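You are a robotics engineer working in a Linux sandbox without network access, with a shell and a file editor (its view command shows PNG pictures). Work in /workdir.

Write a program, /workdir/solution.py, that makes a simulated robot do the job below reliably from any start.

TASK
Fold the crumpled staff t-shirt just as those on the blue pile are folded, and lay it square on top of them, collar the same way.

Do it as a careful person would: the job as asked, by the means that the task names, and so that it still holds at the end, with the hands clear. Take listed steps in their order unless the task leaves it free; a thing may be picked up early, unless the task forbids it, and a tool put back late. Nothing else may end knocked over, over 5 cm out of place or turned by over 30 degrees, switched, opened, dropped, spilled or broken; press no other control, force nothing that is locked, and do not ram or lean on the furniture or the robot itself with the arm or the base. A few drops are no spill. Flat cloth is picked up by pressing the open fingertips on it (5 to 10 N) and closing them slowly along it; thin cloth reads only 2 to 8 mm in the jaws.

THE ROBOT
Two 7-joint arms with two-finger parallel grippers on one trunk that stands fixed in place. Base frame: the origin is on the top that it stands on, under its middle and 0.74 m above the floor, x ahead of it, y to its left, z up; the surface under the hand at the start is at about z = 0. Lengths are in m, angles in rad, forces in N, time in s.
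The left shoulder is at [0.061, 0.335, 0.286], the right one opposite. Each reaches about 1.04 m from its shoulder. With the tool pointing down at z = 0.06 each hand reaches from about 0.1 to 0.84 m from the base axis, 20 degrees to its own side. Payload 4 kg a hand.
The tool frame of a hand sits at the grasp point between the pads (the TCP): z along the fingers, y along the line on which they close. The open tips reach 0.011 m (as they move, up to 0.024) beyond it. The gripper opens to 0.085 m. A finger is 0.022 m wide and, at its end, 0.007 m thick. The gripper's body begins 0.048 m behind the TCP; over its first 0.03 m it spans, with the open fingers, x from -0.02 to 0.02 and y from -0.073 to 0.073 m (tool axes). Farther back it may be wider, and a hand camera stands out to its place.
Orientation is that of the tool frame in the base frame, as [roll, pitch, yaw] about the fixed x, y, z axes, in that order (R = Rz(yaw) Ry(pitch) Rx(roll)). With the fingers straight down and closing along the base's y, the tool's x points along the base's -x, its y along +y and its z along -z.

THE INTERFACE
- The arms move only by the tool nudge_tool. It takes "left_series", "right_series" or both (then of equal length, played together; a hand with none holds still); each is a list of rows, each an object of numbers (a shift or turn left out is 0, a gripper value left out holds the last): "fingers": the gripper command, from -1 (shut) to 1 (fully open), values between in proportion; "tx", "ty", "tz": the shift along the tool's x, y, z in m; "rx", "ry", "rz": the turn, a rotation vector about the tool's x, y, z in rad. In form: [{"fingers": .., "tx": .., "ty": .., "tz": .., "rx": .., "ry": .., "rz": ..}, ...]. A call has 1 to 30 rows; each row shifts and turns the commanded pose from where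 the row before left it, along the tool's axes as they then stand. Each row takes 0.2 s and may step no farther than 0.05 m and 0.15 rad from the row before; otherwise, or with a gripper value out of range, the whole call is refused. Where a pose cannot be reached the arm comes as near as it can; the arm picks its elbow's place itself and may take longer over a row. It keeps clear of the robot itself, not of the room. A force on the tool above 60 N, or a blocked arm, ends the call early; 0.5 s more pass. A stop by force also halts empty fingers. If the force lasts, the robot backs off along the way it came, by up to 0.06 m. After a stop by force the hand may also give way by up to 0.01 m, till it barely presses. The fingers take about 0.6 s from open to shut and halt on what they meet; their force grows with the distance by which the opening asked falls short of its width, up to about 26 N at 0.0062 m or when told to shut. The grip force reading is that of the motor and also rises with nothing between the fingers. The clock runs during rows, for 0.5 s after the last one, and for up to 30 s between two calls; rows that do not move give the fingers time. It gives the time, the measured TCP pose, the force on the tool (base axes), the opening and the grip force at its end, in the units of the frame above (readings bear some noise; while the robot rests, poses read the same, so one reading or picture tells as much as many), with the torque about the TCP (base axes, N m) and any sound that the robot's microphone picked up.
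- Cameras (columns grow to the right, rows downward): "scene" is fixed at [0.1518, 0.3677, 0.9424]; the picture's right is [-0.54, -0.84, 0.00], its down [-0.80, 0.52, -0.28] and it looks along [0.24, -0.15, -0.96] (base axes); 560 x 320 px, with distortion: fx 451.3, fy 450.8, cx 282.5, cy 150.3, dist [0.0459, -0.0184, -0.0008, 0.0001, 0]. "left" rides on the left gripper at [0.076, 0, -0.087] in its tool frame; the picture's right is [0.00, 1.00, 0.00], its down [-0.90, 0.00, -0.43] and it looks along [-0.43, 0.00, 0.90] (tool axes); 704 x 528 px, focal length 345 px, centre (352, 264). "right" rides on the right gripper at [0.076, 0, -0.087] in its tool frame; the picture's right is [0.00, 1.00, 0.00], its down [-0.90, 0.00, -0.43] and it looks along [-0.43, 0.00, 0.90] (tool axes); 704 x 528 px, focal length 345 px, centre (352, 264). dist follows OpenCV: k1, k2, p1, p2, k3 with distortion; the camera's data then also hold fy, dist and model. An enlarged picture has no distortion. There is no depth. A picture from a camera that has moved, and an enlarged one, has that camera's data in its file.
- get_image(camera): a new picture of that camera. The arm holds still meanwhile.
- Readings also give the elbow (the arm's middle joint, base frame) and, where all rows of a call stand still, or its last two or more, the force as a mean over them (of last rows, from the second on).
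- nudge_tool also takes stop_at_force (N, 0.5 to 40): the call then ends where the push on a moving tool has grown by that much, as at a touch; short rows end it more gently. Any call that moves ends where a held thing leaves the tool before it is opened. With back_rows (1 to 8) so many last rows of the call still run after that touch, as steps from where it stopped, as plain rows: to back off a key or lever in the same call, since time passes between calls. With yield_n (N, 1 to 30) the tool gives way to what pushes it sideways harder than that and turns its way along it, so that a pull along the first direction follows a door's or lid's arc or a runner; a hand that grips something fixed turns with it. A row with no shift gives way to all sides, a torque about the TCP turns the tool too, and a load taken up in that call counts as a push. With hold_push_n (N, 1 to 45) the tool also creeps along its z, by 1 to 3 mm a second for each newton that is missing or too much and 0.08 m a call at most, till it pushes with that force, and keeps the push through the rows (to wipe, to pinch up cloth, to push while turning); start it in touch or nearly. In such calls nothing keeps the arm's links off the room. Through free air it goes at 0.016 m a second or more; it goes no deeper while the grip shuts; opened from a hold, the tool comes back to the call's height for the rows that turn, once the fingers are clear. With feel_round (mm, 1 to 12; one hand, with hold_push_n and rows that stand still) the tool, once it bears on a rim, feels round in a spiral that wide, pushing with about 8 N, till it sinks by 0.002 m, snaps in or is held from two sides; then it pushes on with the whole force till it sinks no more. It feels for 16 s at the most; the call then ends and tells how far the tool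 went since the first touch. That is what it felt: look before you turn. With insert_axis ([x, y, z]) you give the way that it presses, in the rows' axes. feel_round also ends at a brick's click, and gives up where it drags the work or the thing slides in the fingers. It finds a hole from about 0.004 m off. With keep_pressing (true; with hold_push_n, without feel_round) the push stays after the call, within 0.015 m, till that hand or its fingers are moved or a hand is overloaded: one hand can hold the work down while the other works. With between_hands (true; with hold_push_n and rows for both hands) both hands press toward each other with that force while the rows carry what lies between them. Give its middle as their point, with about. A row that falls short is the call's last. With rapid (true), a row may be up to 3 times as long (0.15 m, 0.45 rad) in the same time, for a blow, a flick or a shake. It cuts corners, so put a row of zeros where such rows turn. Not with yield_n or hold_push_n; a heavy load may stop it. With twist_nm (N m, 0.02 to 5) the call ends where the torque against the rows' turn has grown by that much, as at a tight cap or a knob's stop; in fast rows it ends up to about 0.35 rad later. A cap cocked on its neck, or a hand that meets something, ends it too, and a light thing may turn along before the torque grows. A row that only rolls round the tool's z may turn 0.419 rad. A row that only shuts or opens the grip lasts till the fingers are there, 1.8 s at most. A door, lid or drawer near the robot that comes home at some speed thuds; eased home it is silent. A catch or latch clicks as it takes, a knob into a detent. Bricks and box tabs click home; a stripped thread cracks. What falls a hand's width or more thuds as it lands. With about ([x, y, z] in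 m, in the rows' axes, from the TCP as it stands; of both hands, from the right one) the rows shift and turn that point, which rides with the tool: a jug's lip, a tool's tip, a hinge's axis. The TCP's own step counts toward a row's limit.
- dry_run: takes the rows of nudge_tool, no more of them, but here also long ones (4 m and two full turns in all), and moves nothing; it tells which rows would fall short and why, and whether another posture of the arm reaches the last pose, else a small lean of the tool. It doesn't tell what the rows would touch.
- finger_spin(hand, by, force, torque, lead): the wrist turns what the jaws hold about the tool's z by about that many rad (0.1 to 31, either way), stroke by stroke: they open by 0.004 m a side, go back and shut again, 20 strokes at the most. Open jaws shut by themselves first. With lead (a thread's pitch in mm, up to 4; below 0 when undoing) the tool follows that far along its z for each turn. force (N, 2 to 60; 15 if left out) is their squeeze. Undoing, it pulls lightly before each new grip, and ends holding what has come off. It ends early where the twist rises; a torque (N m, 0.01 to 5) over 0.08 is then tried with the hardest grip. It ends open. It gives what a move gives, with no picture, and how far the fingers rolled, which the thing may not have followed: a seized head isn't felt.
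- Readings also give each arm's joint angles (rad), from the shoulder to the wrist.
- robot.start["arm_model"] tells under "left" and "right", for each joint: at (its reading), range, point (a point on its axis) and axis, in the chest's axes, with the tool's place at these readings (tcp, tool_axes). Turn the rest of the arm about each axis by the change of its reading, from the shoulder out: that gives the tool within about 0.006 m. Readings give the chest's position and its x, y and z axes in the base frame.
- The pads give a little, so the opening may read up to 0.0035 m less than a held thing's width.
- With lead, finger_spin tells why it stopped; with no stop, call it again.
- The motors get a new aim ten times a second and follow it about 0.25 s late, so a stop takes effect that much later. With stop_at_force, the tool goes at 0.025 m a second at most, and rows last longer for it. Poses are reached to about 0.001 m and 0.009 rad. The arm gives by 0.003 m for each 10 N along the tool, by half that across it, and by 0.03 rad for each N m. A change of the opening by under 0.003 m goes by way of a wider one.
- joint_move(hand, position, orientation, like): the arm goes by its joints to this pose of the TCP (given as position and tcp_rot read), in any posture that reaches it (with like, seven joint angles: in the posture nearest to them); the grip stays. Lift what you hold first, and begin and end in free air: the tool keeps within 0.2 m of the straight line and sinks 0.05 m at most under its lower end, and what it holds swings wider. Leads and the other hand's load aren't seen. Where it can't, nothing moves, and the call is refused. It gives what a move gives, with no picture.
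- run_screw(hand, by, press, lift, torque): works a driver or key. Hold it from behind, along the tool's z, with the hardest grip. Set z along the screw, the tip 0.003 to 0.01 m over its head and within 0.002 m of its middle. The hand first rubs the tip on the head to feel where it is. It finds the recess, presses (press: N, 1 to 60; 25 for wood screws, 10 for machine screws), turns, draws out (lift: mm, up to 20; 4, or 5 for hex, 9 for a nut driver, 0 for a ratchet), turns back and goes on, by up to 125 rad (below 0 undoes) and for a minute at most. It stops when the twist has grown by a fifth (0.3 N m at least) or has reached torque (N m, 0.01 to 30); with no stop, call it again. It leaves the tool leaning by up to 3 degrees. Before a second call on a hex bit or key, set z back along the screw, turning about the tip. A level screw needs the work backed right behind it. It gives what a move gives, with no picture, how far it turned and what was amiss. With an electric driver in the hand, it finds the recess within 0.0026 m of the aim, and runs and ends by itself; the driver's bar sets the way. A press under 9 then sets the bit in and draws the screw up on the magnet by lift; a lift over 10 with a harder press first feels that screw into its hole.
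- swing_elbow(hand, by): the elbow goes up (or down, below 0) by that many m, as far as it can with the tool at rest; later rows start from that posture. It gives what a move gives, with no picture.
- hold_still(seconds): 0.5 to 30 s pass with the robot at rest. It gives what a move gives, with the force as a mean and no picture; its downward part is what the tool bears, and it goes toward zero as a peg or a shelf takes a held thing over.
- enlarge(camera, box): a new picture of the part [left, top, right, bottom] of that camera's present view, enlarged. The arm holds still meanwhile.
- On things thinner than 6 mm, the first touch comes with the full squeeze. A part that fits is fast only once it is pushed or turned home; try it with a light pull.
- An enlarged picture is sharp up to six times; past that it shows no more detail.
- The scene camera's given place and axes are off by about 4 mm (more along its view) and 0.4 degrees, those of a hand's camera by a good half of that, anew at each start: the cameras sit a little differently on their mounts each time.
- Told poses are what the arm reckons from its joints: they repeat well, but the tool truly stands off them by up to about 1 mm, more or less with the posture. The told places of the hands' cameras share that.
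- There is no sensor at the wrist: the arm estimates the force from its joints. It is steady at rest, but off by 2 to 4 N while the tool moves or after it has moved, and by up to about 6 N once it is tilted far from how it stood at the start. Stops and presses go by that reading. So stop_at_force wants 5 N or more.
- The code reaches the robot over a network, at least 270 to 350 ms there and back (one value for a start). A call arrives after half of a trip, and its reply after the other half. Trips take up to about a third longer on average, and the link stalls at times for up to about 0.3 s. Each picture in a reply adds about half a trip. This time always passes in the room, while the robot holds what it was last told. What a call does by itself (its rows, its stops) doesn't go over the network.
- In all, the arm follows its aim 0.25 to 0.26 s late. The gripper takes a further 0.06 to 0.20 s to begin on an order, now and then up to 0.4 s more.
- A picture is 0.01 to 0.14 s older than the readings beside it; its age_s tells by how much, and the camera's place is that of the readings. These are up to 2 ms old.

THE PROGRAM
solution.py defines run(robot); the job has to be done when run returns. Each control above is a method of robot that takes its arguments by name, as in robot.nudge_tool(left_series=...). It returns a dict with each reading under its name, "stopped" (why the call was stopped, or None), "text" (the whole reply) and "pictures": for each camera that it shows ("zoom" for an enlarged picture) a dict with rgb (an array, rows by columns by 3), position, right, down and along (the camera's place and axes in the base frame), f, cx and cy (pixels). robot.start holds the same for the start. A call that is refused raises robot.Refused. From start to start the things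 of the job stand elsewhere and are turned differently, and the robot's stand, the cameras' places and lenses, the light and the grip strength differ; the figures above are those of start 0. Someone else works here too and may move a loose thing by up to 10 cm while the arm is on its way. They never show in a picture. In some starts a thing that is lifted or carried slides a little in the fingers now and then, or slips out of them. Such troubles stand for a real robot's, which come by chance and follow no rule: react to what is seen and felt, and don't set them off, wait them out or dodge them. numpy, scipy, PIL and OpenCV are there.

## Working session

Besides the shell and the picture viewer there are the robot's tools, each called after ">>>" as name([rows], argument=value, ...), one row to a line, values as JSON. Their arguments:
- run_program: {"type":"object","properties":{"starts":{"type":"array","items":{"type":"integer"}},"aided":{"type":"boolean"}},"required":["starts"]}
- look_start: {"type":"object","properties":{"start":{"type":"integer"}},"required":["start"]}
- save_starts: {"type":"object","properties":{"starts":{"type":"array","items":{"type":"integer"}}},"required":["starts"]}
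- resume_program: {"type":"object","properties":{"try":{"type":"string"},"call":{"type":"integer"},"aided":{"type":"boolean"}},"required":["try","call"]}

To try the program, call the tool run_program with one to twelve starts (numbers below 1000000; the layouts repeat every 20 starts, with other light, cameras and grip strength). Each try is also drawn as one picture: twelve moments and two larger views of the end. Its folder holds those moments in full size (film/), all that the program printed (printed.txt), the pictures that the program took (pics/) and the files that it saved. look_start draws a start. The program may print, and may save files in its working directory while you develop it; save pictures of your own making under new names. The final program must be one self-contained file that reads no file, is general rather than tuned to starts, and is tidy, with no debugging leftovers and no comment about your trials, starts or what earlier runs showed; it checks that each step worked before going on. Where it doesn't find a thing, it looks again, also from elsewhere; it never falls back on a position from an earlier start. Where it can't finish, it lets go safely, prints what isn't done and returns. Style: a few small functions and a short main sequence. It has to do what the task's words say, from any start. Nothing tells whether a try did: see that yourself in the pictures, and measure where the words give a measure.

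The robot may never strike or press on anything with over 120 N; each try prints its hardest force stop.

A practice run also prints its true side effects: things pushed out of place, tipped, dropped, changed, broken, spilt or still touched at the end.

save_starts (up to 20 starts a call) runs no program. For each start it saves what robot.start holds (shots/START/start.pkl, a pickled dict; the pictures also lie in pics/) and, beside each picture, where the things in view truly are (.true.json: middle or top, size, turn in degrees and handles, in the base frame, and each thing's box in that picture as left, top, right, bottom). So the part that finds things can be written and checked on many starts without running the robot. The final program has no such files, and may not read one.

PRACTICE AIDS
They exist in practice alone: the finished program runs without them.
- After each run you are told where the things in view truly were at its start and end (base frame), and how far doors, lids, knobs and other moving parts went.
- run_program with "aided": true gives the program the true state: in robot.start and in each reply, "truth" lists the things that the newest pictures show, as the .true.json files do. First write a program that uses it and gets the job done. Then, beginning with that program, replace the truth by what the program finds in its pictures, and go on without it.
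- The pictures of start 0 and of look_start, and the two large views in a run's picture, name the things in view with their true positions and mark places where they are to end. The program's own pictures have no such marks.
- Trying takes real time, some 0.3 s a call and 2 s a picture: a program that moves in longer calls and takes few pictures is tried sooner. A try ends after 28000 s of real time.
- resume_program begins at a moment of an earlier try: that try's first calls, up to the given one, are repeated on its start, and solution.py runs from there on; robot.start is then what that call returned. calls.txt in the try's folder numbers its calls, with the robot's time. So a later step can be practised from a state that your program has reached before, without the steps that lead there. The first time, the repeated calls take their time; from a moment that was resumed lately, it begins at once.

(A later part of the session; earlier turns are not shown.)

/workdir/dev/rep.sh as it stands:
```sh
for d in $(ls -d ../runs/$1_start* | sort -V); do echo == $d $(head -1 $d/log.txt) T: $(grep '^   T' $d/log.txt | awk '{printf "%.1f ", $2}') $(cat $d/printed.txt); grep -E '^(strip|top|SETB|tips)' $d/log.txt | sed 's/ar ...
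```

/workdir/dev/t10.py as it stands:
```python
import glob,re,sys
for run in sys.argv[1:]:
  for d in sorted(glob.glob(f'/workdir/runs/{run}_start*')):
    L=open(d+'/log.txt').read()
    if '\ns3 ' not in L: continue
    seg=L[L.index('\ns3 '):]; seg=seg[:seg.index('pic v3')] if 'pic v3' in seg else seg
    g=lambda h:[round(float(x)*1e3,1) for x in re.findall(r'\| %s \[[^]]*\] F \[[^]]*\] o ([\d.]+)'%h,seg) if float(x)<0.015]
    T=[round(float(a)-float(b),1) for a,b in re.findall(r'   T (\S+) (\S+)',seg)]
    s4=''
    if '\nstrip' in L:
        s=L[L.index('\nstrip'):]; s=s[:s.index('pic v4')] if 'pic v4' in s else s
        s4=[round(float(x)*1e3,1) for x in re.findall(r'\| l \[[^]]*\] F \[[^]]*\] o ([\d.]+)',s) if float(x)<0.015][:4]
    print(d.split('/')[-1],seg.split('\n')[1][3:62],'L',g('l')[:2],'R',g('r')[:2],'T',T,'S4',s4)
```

>>> run_program(starts=[92,93,94,95,96,97,98,99,101,102,103,104])

```text
start 92: the program ran to its end; ended at 235 s after 90 calls; force stops 0; side effects: none; picture: runs/028_start92/film.png
truly, at the start (base frame, m): crumpled staff t-shirt middle [0.269, 0.48, 0.021], its own corners (two of the hem, then the upper outer ends) [[0.168, 0.584, 0.002], [0.148, 0.453, 0.001], [0.162, 0.599, 0.025], [0.357, 0.481, 0.027]], the middle of its top edge [0.483, 0.561, 0.002], 27% lying open; folded staff t-shirt middle [0.195, 0.802, 0.029], turned -89.0 degrees; folded staff t-shirt middle [0.201, 0.794, 0.009], turned -91.0 degrees
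truly, at the end (base frame, m): crumpled staff t-shirt middle [0.185, 0.811, 0.051], its own corners (two of the hem, then the upper outer ends) [[0.308, 0.871, 0.048], [0.322, 0.751, 0.044], [0.241, 0.876, 0.054], [0.244, 0.761, 0.056]], the middle of its top edge [0.369, 0.821, 0.041], 28% lying open; folded staff t-shirt middle [0.195, 0.802, 0.029], turned -89.0 degrees; folded staff t-shirt middle [0.201, 0.794, 0.009], turned -91.0 degrees

start 93: the program ran to its end; ended at 234 s after 90 calls; force stops 0; side effects: none; picture: runs/028_start93/film.png
truly, at the start (base frame, m): crumpled staff t-shirt middle [0.268, 0.446, 0.022], its own corners (two of the hem, then the upper outer ends) [[0.164, 0.546, 0.002], [0.148, 0.414, 0.001], [0.157, 0.561, 0.025], [0.356, 0.45, 0.027]], the middle of its top edge [0.479, 0.534, 0.002], 27% lying open
truly, at the end (base frame, m): crumpled staff t-shirt middle [0.186, 0.808, 0.052], its own corners (two of the hem, then the upper outer ends) [[0.299, 0.896, 0.05], [0.324, 0.747, 0.05], [0.234, 0.86, 0.06], [0.232, 0.782, 0.048]], the middle of its top edge [0.373, 0.814, 0.041], 29% lying open; folded staff t-shirt middle [0.195, 0.802, 0.029], turned -89.0 degrees; folded staff t-shirt middle [0.201, 0.794, 0.009], turned -91.0 degrees

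start 94: the program ran to its end; ended at 228 s after 90 calls; force stops 0; side effects: none; picture: runs/028_start94/film.png
truly, at the start (base frame, m): crumpled staff t-shirt middle [0.295, 0.473, 0.021], its own corners (two of the hem, then the upper outer ends) [[0.196, 0.579, 0.002], [0.173, 0.448, 0.001], [0.191, 0.594, 0.025], [0.383, 0.472, 0.027]], the middle of its top edge [0.51, 0.549, 0.002], 27% lying open; folded staff t-shirt middle [0.195, 0.802, 0.029], turned -89.0 degrees; folded staff t-shirt middle [0.201, 0.794, 0.009], turned -91.0 degrees
truly, at the end (base frame, m): crumpled staff t-shirt middle [0.179, 0.796, 0.051], its own corners (two of the hem, then the upper outer ends) [[0.302, 0.838, 0.049], [0.297, 0.735, 0.046], [0.24, 0.87, 0.057], [0.242, 0.759, 0.051]], the middle of its top edge [0.365, 0.791, 0.041], 29% lying open; folded staff t-shirt middle [0.195, 0.802, 0.029], turned -89.0 degrees; folded staff t-shirt middle [0.201, 0.794, 0.009], turned -91.0 degrees

start 95: the program ran to its end; ended at 239 s after 104 calls; force stops 0; side effects: none; picture: runs/028_start95/film.png
truly, at the start (base frame, m): crumpled staff t-shirt middle [0.279, 0.435, 0.021], its own corners (two of the hem, then the upper outer ends) [[0.199, 0.556, 0.002], [0.154, 0.43, 0.001], [0.196, 0.571, 0.025], [0.366, 0.42, 0.027]], the middle of its top edge [0.504, 0.475, 0.002], 27% lying open
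truly, at the end (base frame, m): crumpled staff t-shirt middle [0.186, 0.791, 0.052], its own corners (two of the hem, then the upper outer ends) [[0.315, 0.867, 0.052], [0.307, 0.72, 0.052], [0.234, 0.862, 0.068], [0.262, 0.755, 0.05]], the middle of its top edge [0.373, 0.776, 0.041], 28% lying open; folded staff t-shirt middle [0.193, 0.803, 0.029], turned -88.0 degrees; folded staff t-shirt middle [0.2, 0.795, 0.009], turned -91.0 degrees

start 96: the program ran to its end; ended at 224 s after 85 calls; force stops 0; side effects: none; picture: runs/028_start96/film.png
truly, at the start (base frame, m): crumpled staff t-shirt middle [0.26, 0.445, 0.022], its own corners (two of the hem, then the upper outer ends) [[0.151, 0.54, 0.002], [0.142, 0.407, 0.001], [0.144, 0.554, 0.025], [0.348, 0.453, 0.027]], the middle of its top edge [0.467, 0.543, 0.002], 27% lying open; folded staff t-shirt middle [0.195, 0.802, 0.029], turned -89.0 degrees; folded staff t-shirt middle [0.201, 0.794, 0.009], turned -91.0 degrees
truly, at the end (base frame, m): crumpled staff t-shirt middle [0.181, 0.796, 0.051], its own corners (two of the hem, then the upper outer ends) [[0.318, 0.876, 0.051], [0.326, 0.76, 0.057], [0.247, 0.864, 0.053], [0.209, 0.752, 0.052]], the middle of its top edge [0.355, 0.79, 0.041], 28% lying open; folded staff t-shirt middle [0.193, 0.803, 0.029], turned -88.0 degrees; folded staff t-shirt middle [0.201, 0.794, 0.009], turned -91.0 degrees

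start 97: the program ran to its end; ended at 257 s after 96 calls; force stops 0; side effects: none; picture: runs/028_start97/film.png
truly, at the start (base frame, m): crumpled staff t-shirt middle [0.262, 0.469, 0.021], its own corners (two of the hem, then the upper outer ends) [[0.158, 0.569, 0.002], [0.142, 0.437, 0.001], [0.151, 0.584, 0.025], [0.35, 0.473, 0.027]], the middle of its top edge [0.473, 0.557, 0.002], 27% lying open
truly, at the end (base frame, m): crumpled staff t-shirt middle [0.177, 0.793, 0.051], its own corners (two of the hem, then the upper outer ends) [[0.301, 0.841, 0.048], [0.316, 0.735, 0.046], [0.233, 0.855, 0.053], [0.248, 0.764, 0.052]], the middle of its top edge [0.36, 0.768, 0.041], 29% lying open; folded staff t-shirt middle [0.195, 0.802, 0.029], turned -89.0 degrees; folded staff t-shirt middle [0.201, 0.794, 0.009], turned -91.0 degrees

start 98: the program ran to its end; ended at 270 s after 109 calls; force stops 0; side effects: none; picture: runs/028_start98/film.png
truly, at the start (base frame, m): crumpled staff t-shirt middle [0.286, 0.455, 0.021], its own corners (two of the hem, then the upper outer ends) [[0.181, 0.554, 0.002], [0.166, 0.422, 0.001], [0.175, 0.569, 0.025], [0.374, 0.459, 0.027]], the middle of its top edge [0.497, 0.544, 0.002], 27% lying open; folded staff t-shirt middle [0.195, 0.802, 0.029], turned -89.0 degrees; folded staff t-shirt middle [0.201, 0.794, 0.009], turned -91.0 degrees
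truly, at the end (base frame, m): crumpled staff t-shirt middle [0.131, 0.778, 0.051], its own corners (two of the hem, then the upper outer ends) [[0.255, 0.792, 0.049], [0.223, 0.705, 0.054], [0.198, 0.838, 0.057], [0.17, 0.725, 0.049]], the middle of its top edge [0.313, 0.75, 0.041], 27% lying open; folded staff t-shirt middle [0.193, 0.804, 0.029], turned -88.0 degrees; folded staff t-shirt middle [0.201, 0.795, 0.009], turned -91.0 degrees
Not done: the shirt does not lie neatly folded on the pile (its edges are out of line).

start 99: the program ran to its end; ended at 231 s after 88 calls; force stops 0; side effects: none; picture: runs/028_start99/film.png
truly, at the start (base frame, m): crumpled staff t-shirt middle [0.258, 0.474, 0.021], its own corners (two of the hem, then the upper outer ends) [[0.158, 0.579, 0.002], [0.136, 0.448, 0.001], [0.152, 0.594, 0.025], [0.346, 0.474, 0.027]], the middle of its top edge [0.473, 0.553, 0.002], 26% lying open
truly, at the end (base frame, m): crumpled staff t-shirt middle [0.185, 0.802, 0.052], its own corners (two of the hem, then the upper outer ends) [[0.305, 0.884, 0.051], [0.317, 0.739, 0.055], [0.24, 0.863, 0.053], [0.255, 0.772, 0.045]], the middle of its top edge [0.364, 0.79, 0.041], 28% lying open; folded staff t-shirt middle [0.195, 0.802, 0.029], turned -89.0 degrees; folded staff t-shirt middle [0.201, 0.794, 0.009], turned -91.0 degrees

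start 101: the program ran to its end; ended at 225 s after 89 calls; force stops 0; side effects: none; picture: runs/028_start101/film.png
truly, at the start (base frame, m): crumpled staff t-shirt middle [0.264, 0.473, 0.021], its own corners (two of the hem, then the upper outer ends) [[0.158, 0.571, 0.002], [0.144, 0.439, 0.001], [0.151, 0.586, 0.025], [0.352, 0.479, 0.027]], the middle of its top edge [0.474, 0.565, 0.002], 27% lying open; folded staff t-shirt middle [0.195, 0.802, 0.029], turned -89.0 degrees; folded staff t-shirt middle [0.201, 0.794, 0.009], turned -91.0 degrees
truly, at the end (base frame, m): crumpled staff t-shirt middle [0.181, 0.794, 0.052], its own corners (two of the hem, then the upper outer ends) [[0.31, 0.849, 0.053], [0.292, 0.736, 0.051], [0.243, 0.855, 0.053], [0.242, 0.739, 0.049]], the middle of its top edge [0.354, 0.773, 0.041], 28% lying open; folded staff t-shirt middle [0.193, 0.803, 0.029], turned -88.0 degrees

start 102: the program ran to its end; ended at 231 s after 89 calls; force stops 0; side effects: none; picture: runs/028_start102/film.png
truly, at the start (base frame, m): crumpled staff t-shirt middle [0.243, 0.455, 0.021], its own corners (two of the hem, then the upper outer ends) [[0.15, 0.565, 0.002], [0.12, 0.436, 0.001], [0.145, 0.581, 0.025], [0.331, 0.449, 0.027]], the middle of its top edge [0.462, 0.52, 0.002], 27% lying open
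truly, at the end (base frame, m): crumpled staff t-shirt middle [0.186, 0.802, 0.052], its own corners (two of the hem, then the upper outer ends) [[0.306, 0.866, 0.052], [0.333, 0.774, 0.046], [0.255, 0.884, 0.065], [0.23, 0.788, 0.058]], the middle of its top edge [0.37, 0.792, 0.041], 28% lying open; folded staff t-shirt middle [0.195, 0.802, 0.029], turned -89.0 degrees; folded staff t-shirt middle [0.201, 0.794, 0.009], turned -91.0 degrees

start 103: the program ran to its end; ended at 227 s after 88 calls; force stops 0; side effects: none; picture: runs/028_start103/film.png
truly, at the start (base frame, m): crumpled staff t-shirt middle [0.255, 0.477, 0.021], its own corners (two of the hem, then the upper outer ends) [[0.152, 0.579, 0.002], [0.134, 0.447, 0.001], [0.146, 0.594, 0.025], [0.343, 0.48, 0.027]], the middle of its top edge [0.467, 0.563, 0.002], 26% lying open; folded staff t-shirt middle [0.195, 0.802, 0.029], turned -89.0 degrees; folded staff t-shirt middle [0.201, 0.794, 0.009], turned -91.0 degrees
truly, at the end (base frame, m): crumpled staff t-shirt middle [0.181, 0.789, 0.052], its own corners (two of the hem, then the upper outer ends) [[0.311, 0.817, 0.05], [0.324, 0.735, 0.044], [0.246, 0.855, 0.053], [0.208, 0.765, 0.044]], the middle of its top edge [0.366, 0.782, 0.041], 28% lying open; folded staff t-shirt middle [0.195, 0.802, 0.029], turned -89.0 degrees; folded staff t-shirt middle [0.201, 0.794, 0.009], turned -91.0 degrees

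start 104: the program ran to its end; ended at 247 s after 95 calls; force stops 0; side effects: none; picture: runs/028_start104/film.png
truly, at the start (base frame, m): crumpled staff t-shirt middle [0.251, 0.463, 0.021], its own corners (two of the hem, then the upper outer ends) [[0.157, 0.573, 0.002], [0.128, 0.443, 0.001], [0.152, 0.588, 0.025], [0.339, 0.459, 0.027]], the middle of its top edge [0.469, 0.531, 0.002], 27% lying open
truly, at the end (base frame, m): crumpled staff t-shirt middle [0.181, 0.804, 0.053], its own corners (two of the hem, then the upper outer ends) [[0.304, 0.879, 0.048], [0.339, 0.715, 0.044], [0.231, 0.879, 0.06], [0.235, 0.751, 0.056]], the middle of its top edge [0.348, 0.8, 0.041], 27% lying open; folded staff t-shirt middle [0.193, 0.803, 0.029], turned -88.0 degrees; folded staff t-shirt middle [0.201, 0.795, 0.009], turned -91.0 degrees
```

```bash
cd /workdir/dev; cat > both.sh <<'E'
python3 t4.py $1 'v3,v4,v4*' $2 0.0016 1; cp o.png o1.png;  python3 t4.py $1 'v3,v4,v4*' $3 0.0016 1; python3 -c "
import cv2,numpy as np; cv2.imwrite('o.png',np.hstack([cv2.imread('o1.png'),cv2.imread('o.png')]))"
E
sh rep.sh 028; python3 t10.py 028 | sed 's/ T .*S4/ S4/'; grep SHORT ../runs/028*/log.txt | head -20; sh both.sh 028 92,93,94,95,96,97 98,99,101,102,103,104
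```

```text
== ../runs/028_start92 {} T: 3.9 3.9 4.0 4.1 4.2 4.3 5.0 5.8
tips [0.3856 0.0491] [(([0.3759, 0.0492]), 70.8468201919239)]
strip 0.351 0.3107 0.5783 slant -0.0048 -0.0034 -0.0073 (([0.4402, 0.211 ]), -90.0, 0.964272)
top [ 0.012  -0.1312 -0.0066  0.0157  3.0546] over 0.0069 0.0157 -0.0044 0.0163 [0.016 0.008] (2.5, 0.9521107)
top [ 0.008  -0.13   -0.0068  0.0151  0.696 ] over 0.0079 0.0151 -0.0035 0.0159 [0.014 0.006] (0.0, 0.96304154)
== ../runs/028_start93 {} T: 3.1 3.0 3.3 2.9 3.2 3.7 4.1 4.7
tips [0.3857 0.0522] [(([0.388 , 0.0653]), 60.067301497683815)]
strip 0.3385 0.3118 0.591 slant -0.0064 0.0025 -0.0062 (([0.4399, 0.1985]), -90.0, 0.96160203)
top [ 0.016  -0.15   -0.0046  0.0161  1.864 ] over 0.009 0.0161 0.0073 0.011 [ 0.014 -0.002] (2.5, 0.95723385)
top [ 0.012  -0.1463 -0.0039  0.0157  0.1477] over 0.0094 0.0157 0.0037 0.0115 [ 0.014 -0.004] (0.0, 0.96833795)
== ../runs/028_start94 {} T: 1.2 1.6 1.2 1.6 2.2 2.3 2.4 3.7
tips [0.385  0.0512] [(([0.3898, 0.0466]), 76.40108049080801)]
strip 0.3631 0.3181 0.5893 slant 0.0008 -0.0156 0.0024 (([0.4277, 0.2351]), -94.5, 0.97133744)
top [ 0.0034 -0.1398  0.007   0.0116  3.9139] over 0.0087 0.0107 0.0116 0.0135 [ 0.002 -0.014] (4.5, 0.93794996)
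top [ 0.0004 -0.1381  0.0072  0.0126  1.8724] over 0.0088 0.0098 0.0126 0.013 [-0.002 -0.016] (2.0, 0.9595054)
== ../runs/028_start95 {} T: 0.3 0.1 0.2 0.2 0.5 0.7 0.5 0.8 1.8
tips [0.383  0.0526] [(([0.3948, 0.0575]), 72.76554533629613)]
strip 0.3435 0.3181 0.5935 slant -0.0036 -0.0054 -0.004 (([0.4398, 0.2135]), -90.0, 0.9603978)
top [ 0.014  -0.1487  0.0051  0.0195  4.4543] over 0.0027 0.0195 0.0128 0.0023 [ 0.012 -0.016] (10.0, 0.91360366)
top [ 0.01   -0.1458  0.0045  0.0192  3.4101] over 0.0029 0.0192 0.0122 0.0019 [ 0.008 -0.018] (5.0, 0.9465505)
top [ 0.0037 -0.1446  0.0058  0.0164  2.6898] over 0.0031 0.0164 0.0109 0.0023 [ 0.004 -0.018] (2.0, 0.9605032)
top [ 0.003  -0.144   0.0072  0.014   1.1321] over 0.0032 0.014 0.0117 0.0022 [ 0.    -0.018] (0.0, 0.9665707)
== ../runs/028_start96 {} T: -1.0 -0.8 -0.7 -0.7 -0.5 -0.5 -0.5 0.2 1.3
tips [0.3825 0.051 ] [(([0.392 , 0.0609]), 65.80803345907455)]
strip 0.3658 0.3188 0.5919 slant -0.002 -0.0139 -0.0064 (([0.429 , 0.2278]), -90.0, 0.9621727)
top [ 0.0076 -0.1574  0.0109  0.0152  1.5448] over 0.0088 0.0082 0.0152 0.0111 [ 0.008 -0.024] (3.5, 0.9428478)
== ../runs/028_start97 {} T: 0.8 0.8 0.8 1.6 2.2 2.5 3.5
tips [0.3839 0.0536] [(([0.3907, 0.0506]), 68.16814360993678)]
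strip 0.3371 0.3218 0.5915 slant -0.0026 -0.0072 -0.0023 (([0.4381, 0.2111]), -92.0, 0.9702564)
top [ 0.0028 -0.1428  0.0145  0.0164  2.8232] over 0.0061 0.0062 0.0164 0.0117 [-0.008 -0.022] (0.0, 0.96501356)
top [-0.0003 -0.1414  0.0153  0.0187  0.9746] over 0.0066 0.005 0.0187 0.0115 [-0.01  -0.024] (-2.0, 0.9702413)
== ../runs/028_start98 {} T: 0.0 0.2 0.2 0.3 0.3 0.4 0.4 1.2 1.9 Not done: the shirt does not lie neatly folded on the pile (its edges are out of line).
tips [0.3853 0.0524] [(([0.3895, 0.0634]), 69.7138940912115)]
strip 0.3567 0.3221 0.5941 slant -0.0008 -0.0123 -0.0003 (([0.4385, 0.2287]), -92.0, 0.9732523)
top [ 0.018  -0.1454  0.0011  0.0196  7.6502] over 0.007 0.0196 0.0047 0.0089 [ 0.002 -0.016] (6.0, 0.93964416)
top [-0.0076 -0.1518  0.0306  0.0327  4.7016] over 0.0228 -0.0037 0.0327 0.003 [-0.024 -0.046] (4.5, 0.8974882)
top [-0.0204 -0.1479  0.0251  0.03    3.3115] over 0.0281 -0.0039 0.03 0.0022 [-0.03  -0.028] (-4.5, 0.9639458)
top [-0.0385 -0.1415  0.0201  0.0497  5.4979] over 0.0497 -0.0037 0.0238 0.0027 [-0.04  -0.004] (-9.5, 0.9359641)
== ../runs/028_start99 {} T: -1.4 -1.0 -0.8 -1.1 -1.0 0.0 1.0
tips [0.3825 0.0526] [(([0.3844, 0.0422]), 77.65721780135765)]
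strip 0.3538 0.3204 0.5939 slant 0.0001 -0.017 -0.0016 (([0.431 , 0.2218]), -94.0, 0.96694785)
top [ 0.029  -0.147  -0.0011  0.0197 10.2124] over 0.0068 0.0197 0.0043 0.0134 [ 0.012 -0.008] (8.5, 0.9210438)
top [ 0.014  -0.1461  0.001   0.009   1.0826] over 0.0085 0.009 0.0054 0.0136 [ 0.   -0.01] (-2.0, 0.968881)
== ../runs/028_start101 {} T: -1.5 -1.5 -1.6 -1.4 -1.2 -0.9 -0.6 0.1
tips [0.3831 0.0511] [(([0.3914, 0.0463]), 73.23977282827127)]
strip 0.3517 0.3277 0.5934 slant -0.0014 -0.0122 -0.0025 (([0.4465, 0.2157]), -92.0, 0.9697333)
top [ 0.0058 -0.1428  0.0134  0.0148  3.1445] over 0.0057 0.0099 0.0148 0.0119 [ 0.006 -0.016] (-1.5, 0.94980246)
top [ 0.0062 -0.1419  0.0131  0.0147  1.5939] over 0.0058 0.0091 0.0147 0.0121 [ 0.002 -0.018] (-4.0, 0.96649563)
== ../runs/028_start102 {} T: -1.1 -1.2 -1.5 -1.3 -1.0 -0.8 0.4
tips [0.3811 0.0532] [(([0.4069, 0.0622]), 69.18311116372433)]
strip 0.3628 0.3241 0.5918 slant -0.0007 -0.0145 -0.0021 (([0.4238, 0.2308]), -92.0, 0.97378105)
top [ 0.022  -0.1441 -0.0028  0.019   2.7179] over 0.006 0.019 0.0008 0.0138 [ 0.012 -0.026] (7.0, 0.9470423)
top [ 0.011  -0.1409 -0.0017  0.0159  0.877 ] over 0.0066 0.0159 -0.0004 0.0138 [ 0.004 -0.028] (2.0, 0.97066194)
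== ../runs/028_start103 {} T: -0.1 -0.2 -0.4 -0.8 -0.8 -0.2 0.7 2.0
tips [0.3822 0.0539] [(([0.3845, 0.0441]), 73.67423870714933)]
strip 0.3382 0.3162 0.5945 slant -0.0036 -0.0044 -0.0029 (([0.4316, 0.2102]), -90.0, 0.9685998)
top [ 0.0041 -0.1515  0.0118  0.0167  5.536 ] over 0.0047 0.0085 0.0167 0.0065 [ 0.   -0.03] (5.0, 0.94539106)
top [ 0.0034 -0.1492  0.0114  0.0188  1.8128] over 0.0051 0.0073 0.0188 0.0067 [-0.004 -0.03 ] (1.5, 0.97142166)
== ../runs/028_start104 {} T: -0.2 -0.3 -0.4 -0.3 -0.1 0.1 0.1 0.8 1.1
tips [0.3828 0.0529] [(([0.3955, 0.0587]), 68.12698884949978)]
strip 0.3615 0.3244 0.5931 slant -0.0011 -0.0111 -0.0002 (([0.4386, 0.2255]), -93.5, 0.9715334)
top [ 0.025  -0.1349 -0.0025  0.0112  3.0278] over 0.0084 0.0112 0.0084 0.0146 [ 0.01  -0.006] (12.0, 0.92581093)
top [ 0.018  -0.1349 -0.003   0.0089  0.4889] over 0.0083 0.005 0.0089 0.0146 [ 0.004 -0.012] (3.5, 0.96241283)
top [ 0.011  -0.1333  0.0025  0.0103  0.245 ] over 0.0085 -0.0002 0.0103 0.0142 [-0.002 -0.012] (0.0, 0.9698116)
028_start101 [0.3914 0.0463] [0.3419 0.1008] 77.0095 [0.42  0.492] L [3.5, 3.5] R [5.1, 4.9] S4 [6.7, 6.5, 6.5, 5.9]
028_start102 [0.4069 0.0622] [0.3618 0.1211] 74.4397 [0.4614 0.484 ] L [6.7, 3.2] R [7.6, 3.5] S4 [7.3, 3.5, 3.5, 3.5]
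028_start103 [0.3845 0.0441] [0.3424 0.1069] 72.3699 [0.4221 0.496 ] L [4.8, 4.1] R [4.4, 4.1] S4 [4.4, 3.3, 3.3, 2.2]
028_start104 [0.3955 0.0587] [0.3455 0.1127] 77.29 [0.4139 0.4939] L [4.1, 3.7] R [4.4, 4.4] S4 [5.4, 2.7, 2.7, 2.7]
028_start92 [0.3759 0.0492] [0.3285 0.1057] 75.8226 [0.4144 0.4788] L [4.6, 4.6] R [4.9, 4.6] S4 [5.9, 4.6, 3.8, 3.8]
028_start93 [0.388  0.0653] [0.3399 0.1223] 75.8311 [0.4172 0.4764] L [5.3, 3.1] R [3.7, 3.7] S4 [7.7, 6.8, 6.8, 6.5]
028_start94 [0.3898 0.0466] [0.3496 0.1098] 71.7362 [0.4182 0.48  ] L [6.0, 4.7] R [3.5, 3.5] S4 [8.0, 7.5, 7.5, 7.3]
028_start95 [0.3948 0.0575] [0.3524 0.1194] 72.744 [0.4412 0.4927] L [3.6, 3.6] R [4.0, 3.6] S4 [4.8, 2.1, 2.1, 2.1]
028_start96 [0.392  0.0609] [0.3428 0.1157] 76.8496 [0.4247 0.4873] L [5.2, 4.3] R [4.9, 4.3] S4 [5.5, 3.2, 3.2, 3.2]
028_start97 [0.3907 0.0506] [0.347  0.1118] 73.3264 [0.4026 0.4868] L [7.4, 3.5] R [6.6, 3.5] S4 [8.6, 7.4, 7.4, 7.0]
028_start98 [0.3895 0.0634] [0.3412 0.1198] 76.0715 [0.4121 0.4958] L [3.4, 3.0] R [6.1, 4.9] S4 [6.1, 3.4, 3.4, 3.4]
028_start99 [0.3844 0.0422] [0.3478 0.109 ] 69.6229 [0.4138 0.475 ] L [6.5, 3.2] R [5.8, 5.0] S4 [3.6, 3.6, 3.6, 3.2]
../runs/028_start96/log.txt:SHORT right 0.0107
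../runs/028_start98/log.txt:SHORT right 0.0115
```

View /workdir/dev/o.png

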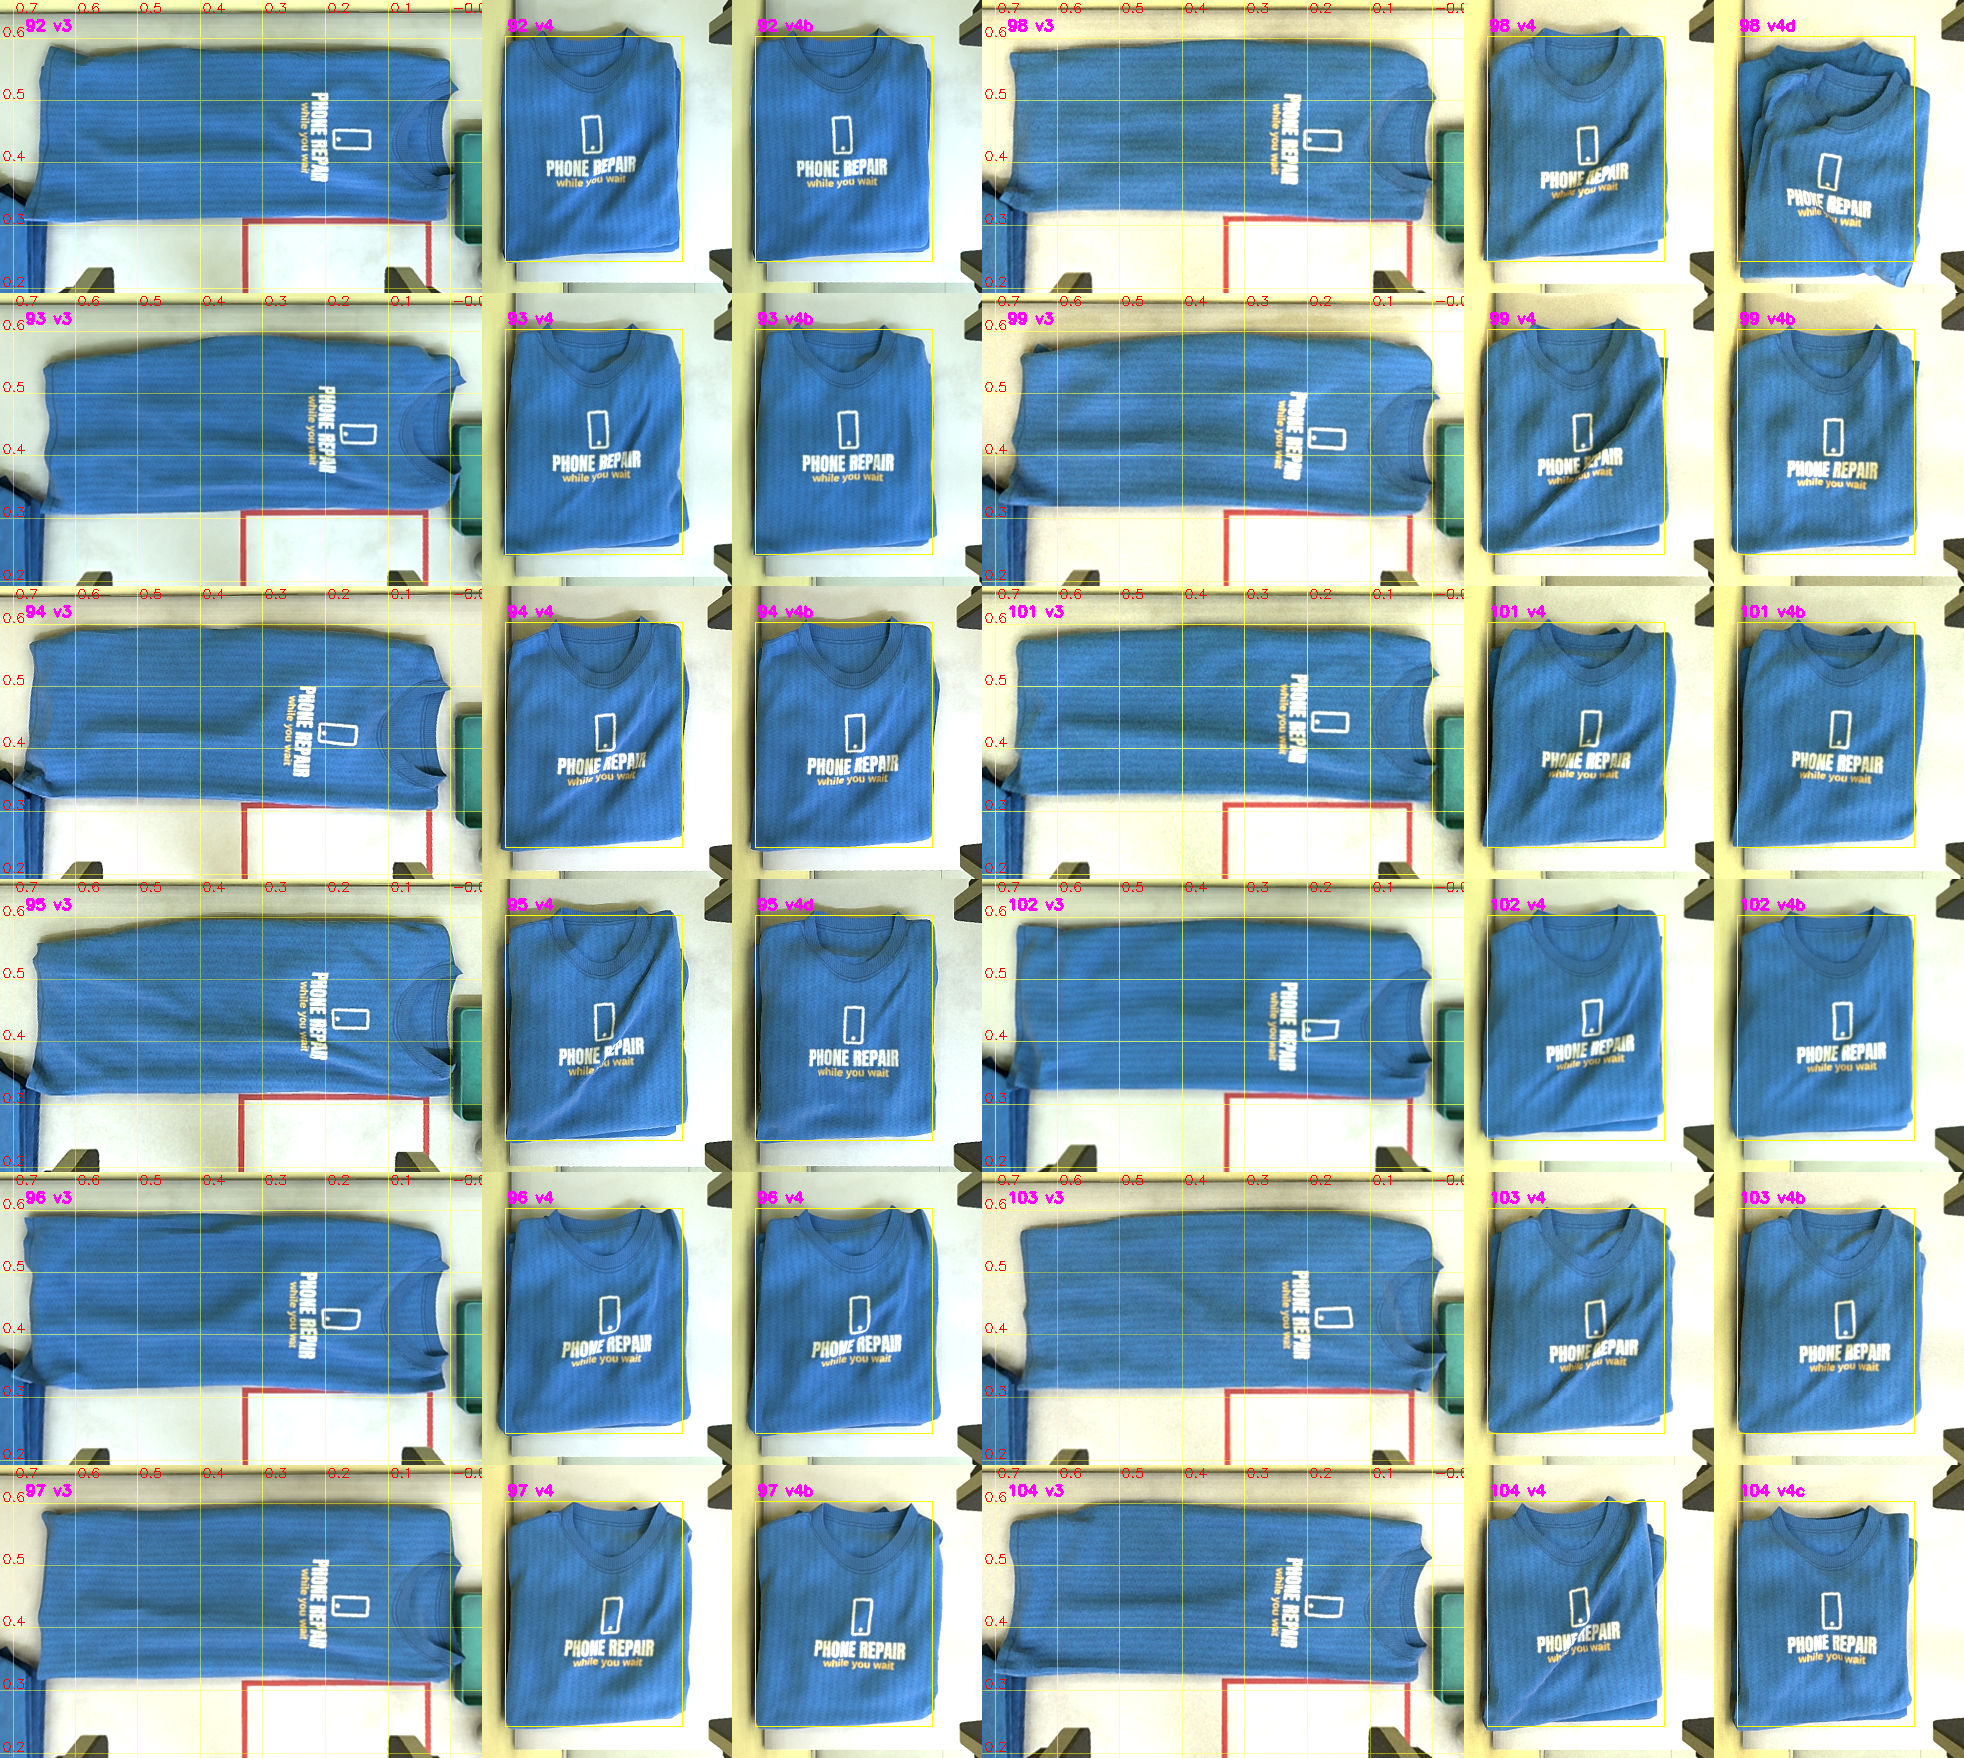

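```bash
cd /workdir/dev && for r in 028_start98 028_start99 022_start62; do echo $r; sed -n '/^top/,$p' ../runs/$r/log.txt | grep -E 'slide|look|^top' | sed 's/ q \[[^]]*\]//g' | cut -c1-130 ; done; python3 t4.py 028 'v4,v4b,v4c,v4d' 98 0.0009 1; cp o.png o1.png; python3 t4.py 022 'v4,v4b,v4c,v4d' 62 0.0009 1; python3 -c "
import cv2,numpy as np; cv2.imwrite('o.png',np.vstack([cv2.imread('o1.png'),cv2.imread('o.png')]))"
```

```text
028_start98
top [ 0.018  -0.1454  0.0011  0.0196  7.6502] over 0.007 0.0196 0.0047 0.0089 [ 0.002 -0.016] (6.0, 0.93964416)
  [slide/square_up] real 1930 t 228.8 | l [0.0724, 0.6865, 0.0748] F [-0.8, -2.3, 4.9] o 0.0255 
  [slide/square_up] real 1990 t 230.8 | l [0.0717, 0.6864, 0.0722] F [-1.3, -2.9, 3.5] o 0.0255 
  [slide/square_up] real 2048 t 232.8 | l [0.071, 0.6865, 0.0697] F [-0.4, -1.7, 3.1] o 0.0281 
  [slide/square_up] real 2090 t 234.3 | l [0.0703, 0.687, 0.0679] F [-0.5, -2.8, 5.6] o 0.0285 
  [slide/square_up] real 2135 t 235.7 | l [0.0698, 0.6871, 0.0672] F [-2.1, -4.1, 7.8] o 0.0289 
  [slide/square_up] real 2157 t 237.6 | l [0.0549, 0.6894, 0.0681] F [2.7, -0.4, 5.5] o 0.0281 
  [slide/square_up] real 2166 t 238.6 | l [0.0617, 0.6813, 0.1047] F [-0.3, 0.1, 0.4] o 0.0247 
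  [look/square_up] real 2172 t 241.2 | l [0.1965, 0.7407, 0.3893] F [0.2, -2.2, -0.9] o 0.0851 
top [-0.0076 -0.1518  0.0306  0.0327  4.7016] over 0.0228 -0.0037 0.0327 0.003 [-0.024 -0.046] (4.5, 0.8974882)
  [slide/square_up] real 2180 t 244.8 | l [0.2197, 0.8617, 0.0736] F [-0.4, 0.1, 2.0] o 0.0517 
  [slide/square_up] real 2193 t 246.3 | l [0.2189, 0.8632, 0.0718] F [1.5, -1.2, 4.3] o 0.0517 
  [slide/square_up] real 2207 t 247.7 | l [0.2185, 0.8631, 0.0709] F [1.6, -1.6, 6.2] o 0.0521 
  [slide/square_up] real 2229 t 249.9 | l [0.218, 0.8892, 0.0696] F [-0.7, -2.4, 1.1] o 0.0517 
  [slide/square_up] real 2239 t 251.1 | l [0.2295, 0.8719, 0.1039] F [-1.4, -0.1, 1.4] o 0.0513 
  [look/square_up] real 2242 t 253.6 | l [0.1937, 0.7413, 0.3905] F [0.0, 0.2, 0.5] o 0.0851 
top [-0.0204 -0.1479  0.0251  0.03    3.3115] over 0.0281 -0.0039 0.03 0.0022 [-0.03  -0.028] (-4.5, 0.9639458)
  [slide/square_up] real 2250 t 257.2 | l [0.2084, 0.8665, 0.0741] F [-0.1, -0.3, 0.3] o 0.0513 
  [slide/square_up] real 2262 t 258.6 | l [0.2064, 0.8682, 0.0708] F [-0.3, -1.1, 3.4] o 0.0521 
  [slide/square_up] real 2277 t 260.1 | l [0.2051, 0.8693, 0.0695] F [-0.6, -1.0, 4.2] o 0.0521 
  [slide/square_up] real 2292 t 261.5 | l [0.2045, 0.8699, 0.0686] F [-0.5, -2.1, 4.9] o 0.0524 
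  [slide/square_up] real 2322 t 264.1 | l [0.207, 0.8907, 0.068] F [-0.6, 0.2, 2.1] o 0.0517 
  [slide/square_up] real 2333 t 265.9 | l [0.2169, 0.8735, 0.102] F [0.5, 0.0, -1.4] o 0.0517 
  [look/square_up] real 2335 t 269.1 | l [0.1954, 0.74, 0.3892] F [0.1, 0.4, 0.6] o 0.0851 
top [-0.0385 -0.1415  0.0201  0.0497  5.4979] over 0.0497 -0.0037 0.0238 0.0027 [-0.04  -0.004] (-9.5, 0.9359641)
028_start99
top [ 0.029  -0.147  -0.0011  0.0197 10.2124] over 0.0068 0.0197 0.0043 0.0134 [ 0.012 -0.008] (8.5, 0.9210438)
  [slide/square_up] real 1912 t 222.3 | l [0.0877, 0.6842, 0.0742] F [-0.3, -2.6, 9.9] o 0.0259 
  [slide/square_up] real 1930 t 223.8 | l [0.0879, 0.6842, 0.0744] F [-1.1, -2.2, 8.1] o 0.0256 
  [slide/square_up] real 1975 t 226.2 | l [0.0598, 0.6843, 0.0741] F [5.3, 0.5, 5.9] o 0.0259 
  [slide/square_up] real 1988 t 227.3 | l [0.065, 0.6764, 0.1101] F [-0.4, 0.4, -1.2] o 0.0256 
  [look/square_up] real 1993 t 229.8 | l [0.1979, 0.7416, 0.3892] F [-0.4, 0.8, -2.1] o 0.0853 
top [ 0.014  -0.1461  0.001   0.009   1.0826] over 0.0085 0.009 0.0054 0.0136 [ 0.   -0.01] (-2.0, 0.968881)
022_start62
top [ 0.016  -0.1685  0.0251  0.0293  6.0427] over 0.0059 0.0293 0.0271 0.0019 [-0.004 -0.05 ] (7.5, 0.92551666)
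  [slide/square_up] real 1393 t 198.5 | l [0.2427, 0.866, 0.0773] F [-1.9, -1.7, 2.8] o 0.0517 
  [slide/square_up] real 1434 t 200.0 | l [0.2412, 0.8674, 0.0749] F [-1.9, -3.0, 4.2] o 0.0517 
  [slide/square_up] real 1483 t 202.1 | l [0.2414, 0.8876, 0.0741] F [-1.9, -3.7, 2.1] o 0.0517 
  [slide/square_up] real 1503 t 203.2 | l [0.2516, 0.8693, 0.1074] F [-0.4, -2.4, -1.0] o 0.0511 
  [look/square_up] real 1511 t 205.7 | l [0.1929, 0.7407, 0.3903] F [-0.8, -1.5, -0.6] o 0.0851 
top [-0.0057 -0.1651  0.0227  0.0266  2.6918] over 0.0122 0.0161 0.0266 0.004 [-0.016 -0.04 ] (-3.5, 0.963629)
  [slide/square_up] real 1523 t 209.4 | l [0.2182, 0.8695, 0.0773] F [-0.4, -2.1, 1.3] o 0.0517 
  [slide/square_up] real 1543 t 210.9 | l [0.2177, 0.8705, 0.0747] F [-1.8, -2.5, 3.4] o 0.0517 
  [slide/square_up] real 1569 t 212.8 | l [0.2171, 0.89, 0.0737] F [-1.2, -4.1, 1.8] o 0.0517 
  [slide/square_up] real 1581 t 213.9 | l [0.2287, 0.8707, 0.1073] F [-0.4, -1.8, -1.0] o 0.0511 
  [look/square_up] real 1586 t 216.6 | l [0.1929, 0.7405, 0.3908] F [0.3, -0.5, -0.1] o 0.0851 
top [-0.017  -0.1556  0.0218  0.0249  3.1969] over 0.0194 0.0014 0.0249 0.0142 [-0.026 -0.026] (-7.0, 0.9583634)
  [slide/square_up] real 1594 t 220.5 | l [0.2087, 0.8697, 0.076] F [0.3, -0.8, 2.1] o 0.0517 
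  [slide/square_up] real 1607 t 222.0 | l [0.2072, 0.8707, 0.074] F [-0.7, -1.9, 3.1] o 0.0517 
  [slide/square_up] real 1629 t 223.9 | l [0.2061, 0.8882, 0.0733] F [-1.6, -3.5, 3.5] o 0.052 
  [slide/square_up] real 1644 t 225.2 | l [0.2184, 0.8705, 0.1052] F [-0.2, -1.1, -2.7] o 0.0511 
  [look/square_up] real 1650 t 227.9 | l [0.1912, 0.7419, 0.3916] F [0.7, -1.6, -0.8] o 0.0851 
top [-0.0275 -0.1428  0.0182  0.039   2.3621] over 0.039 -0.0046 0.0205 0.0157 [-0.038 -0.012] (-10.5, 0.95088834)
```

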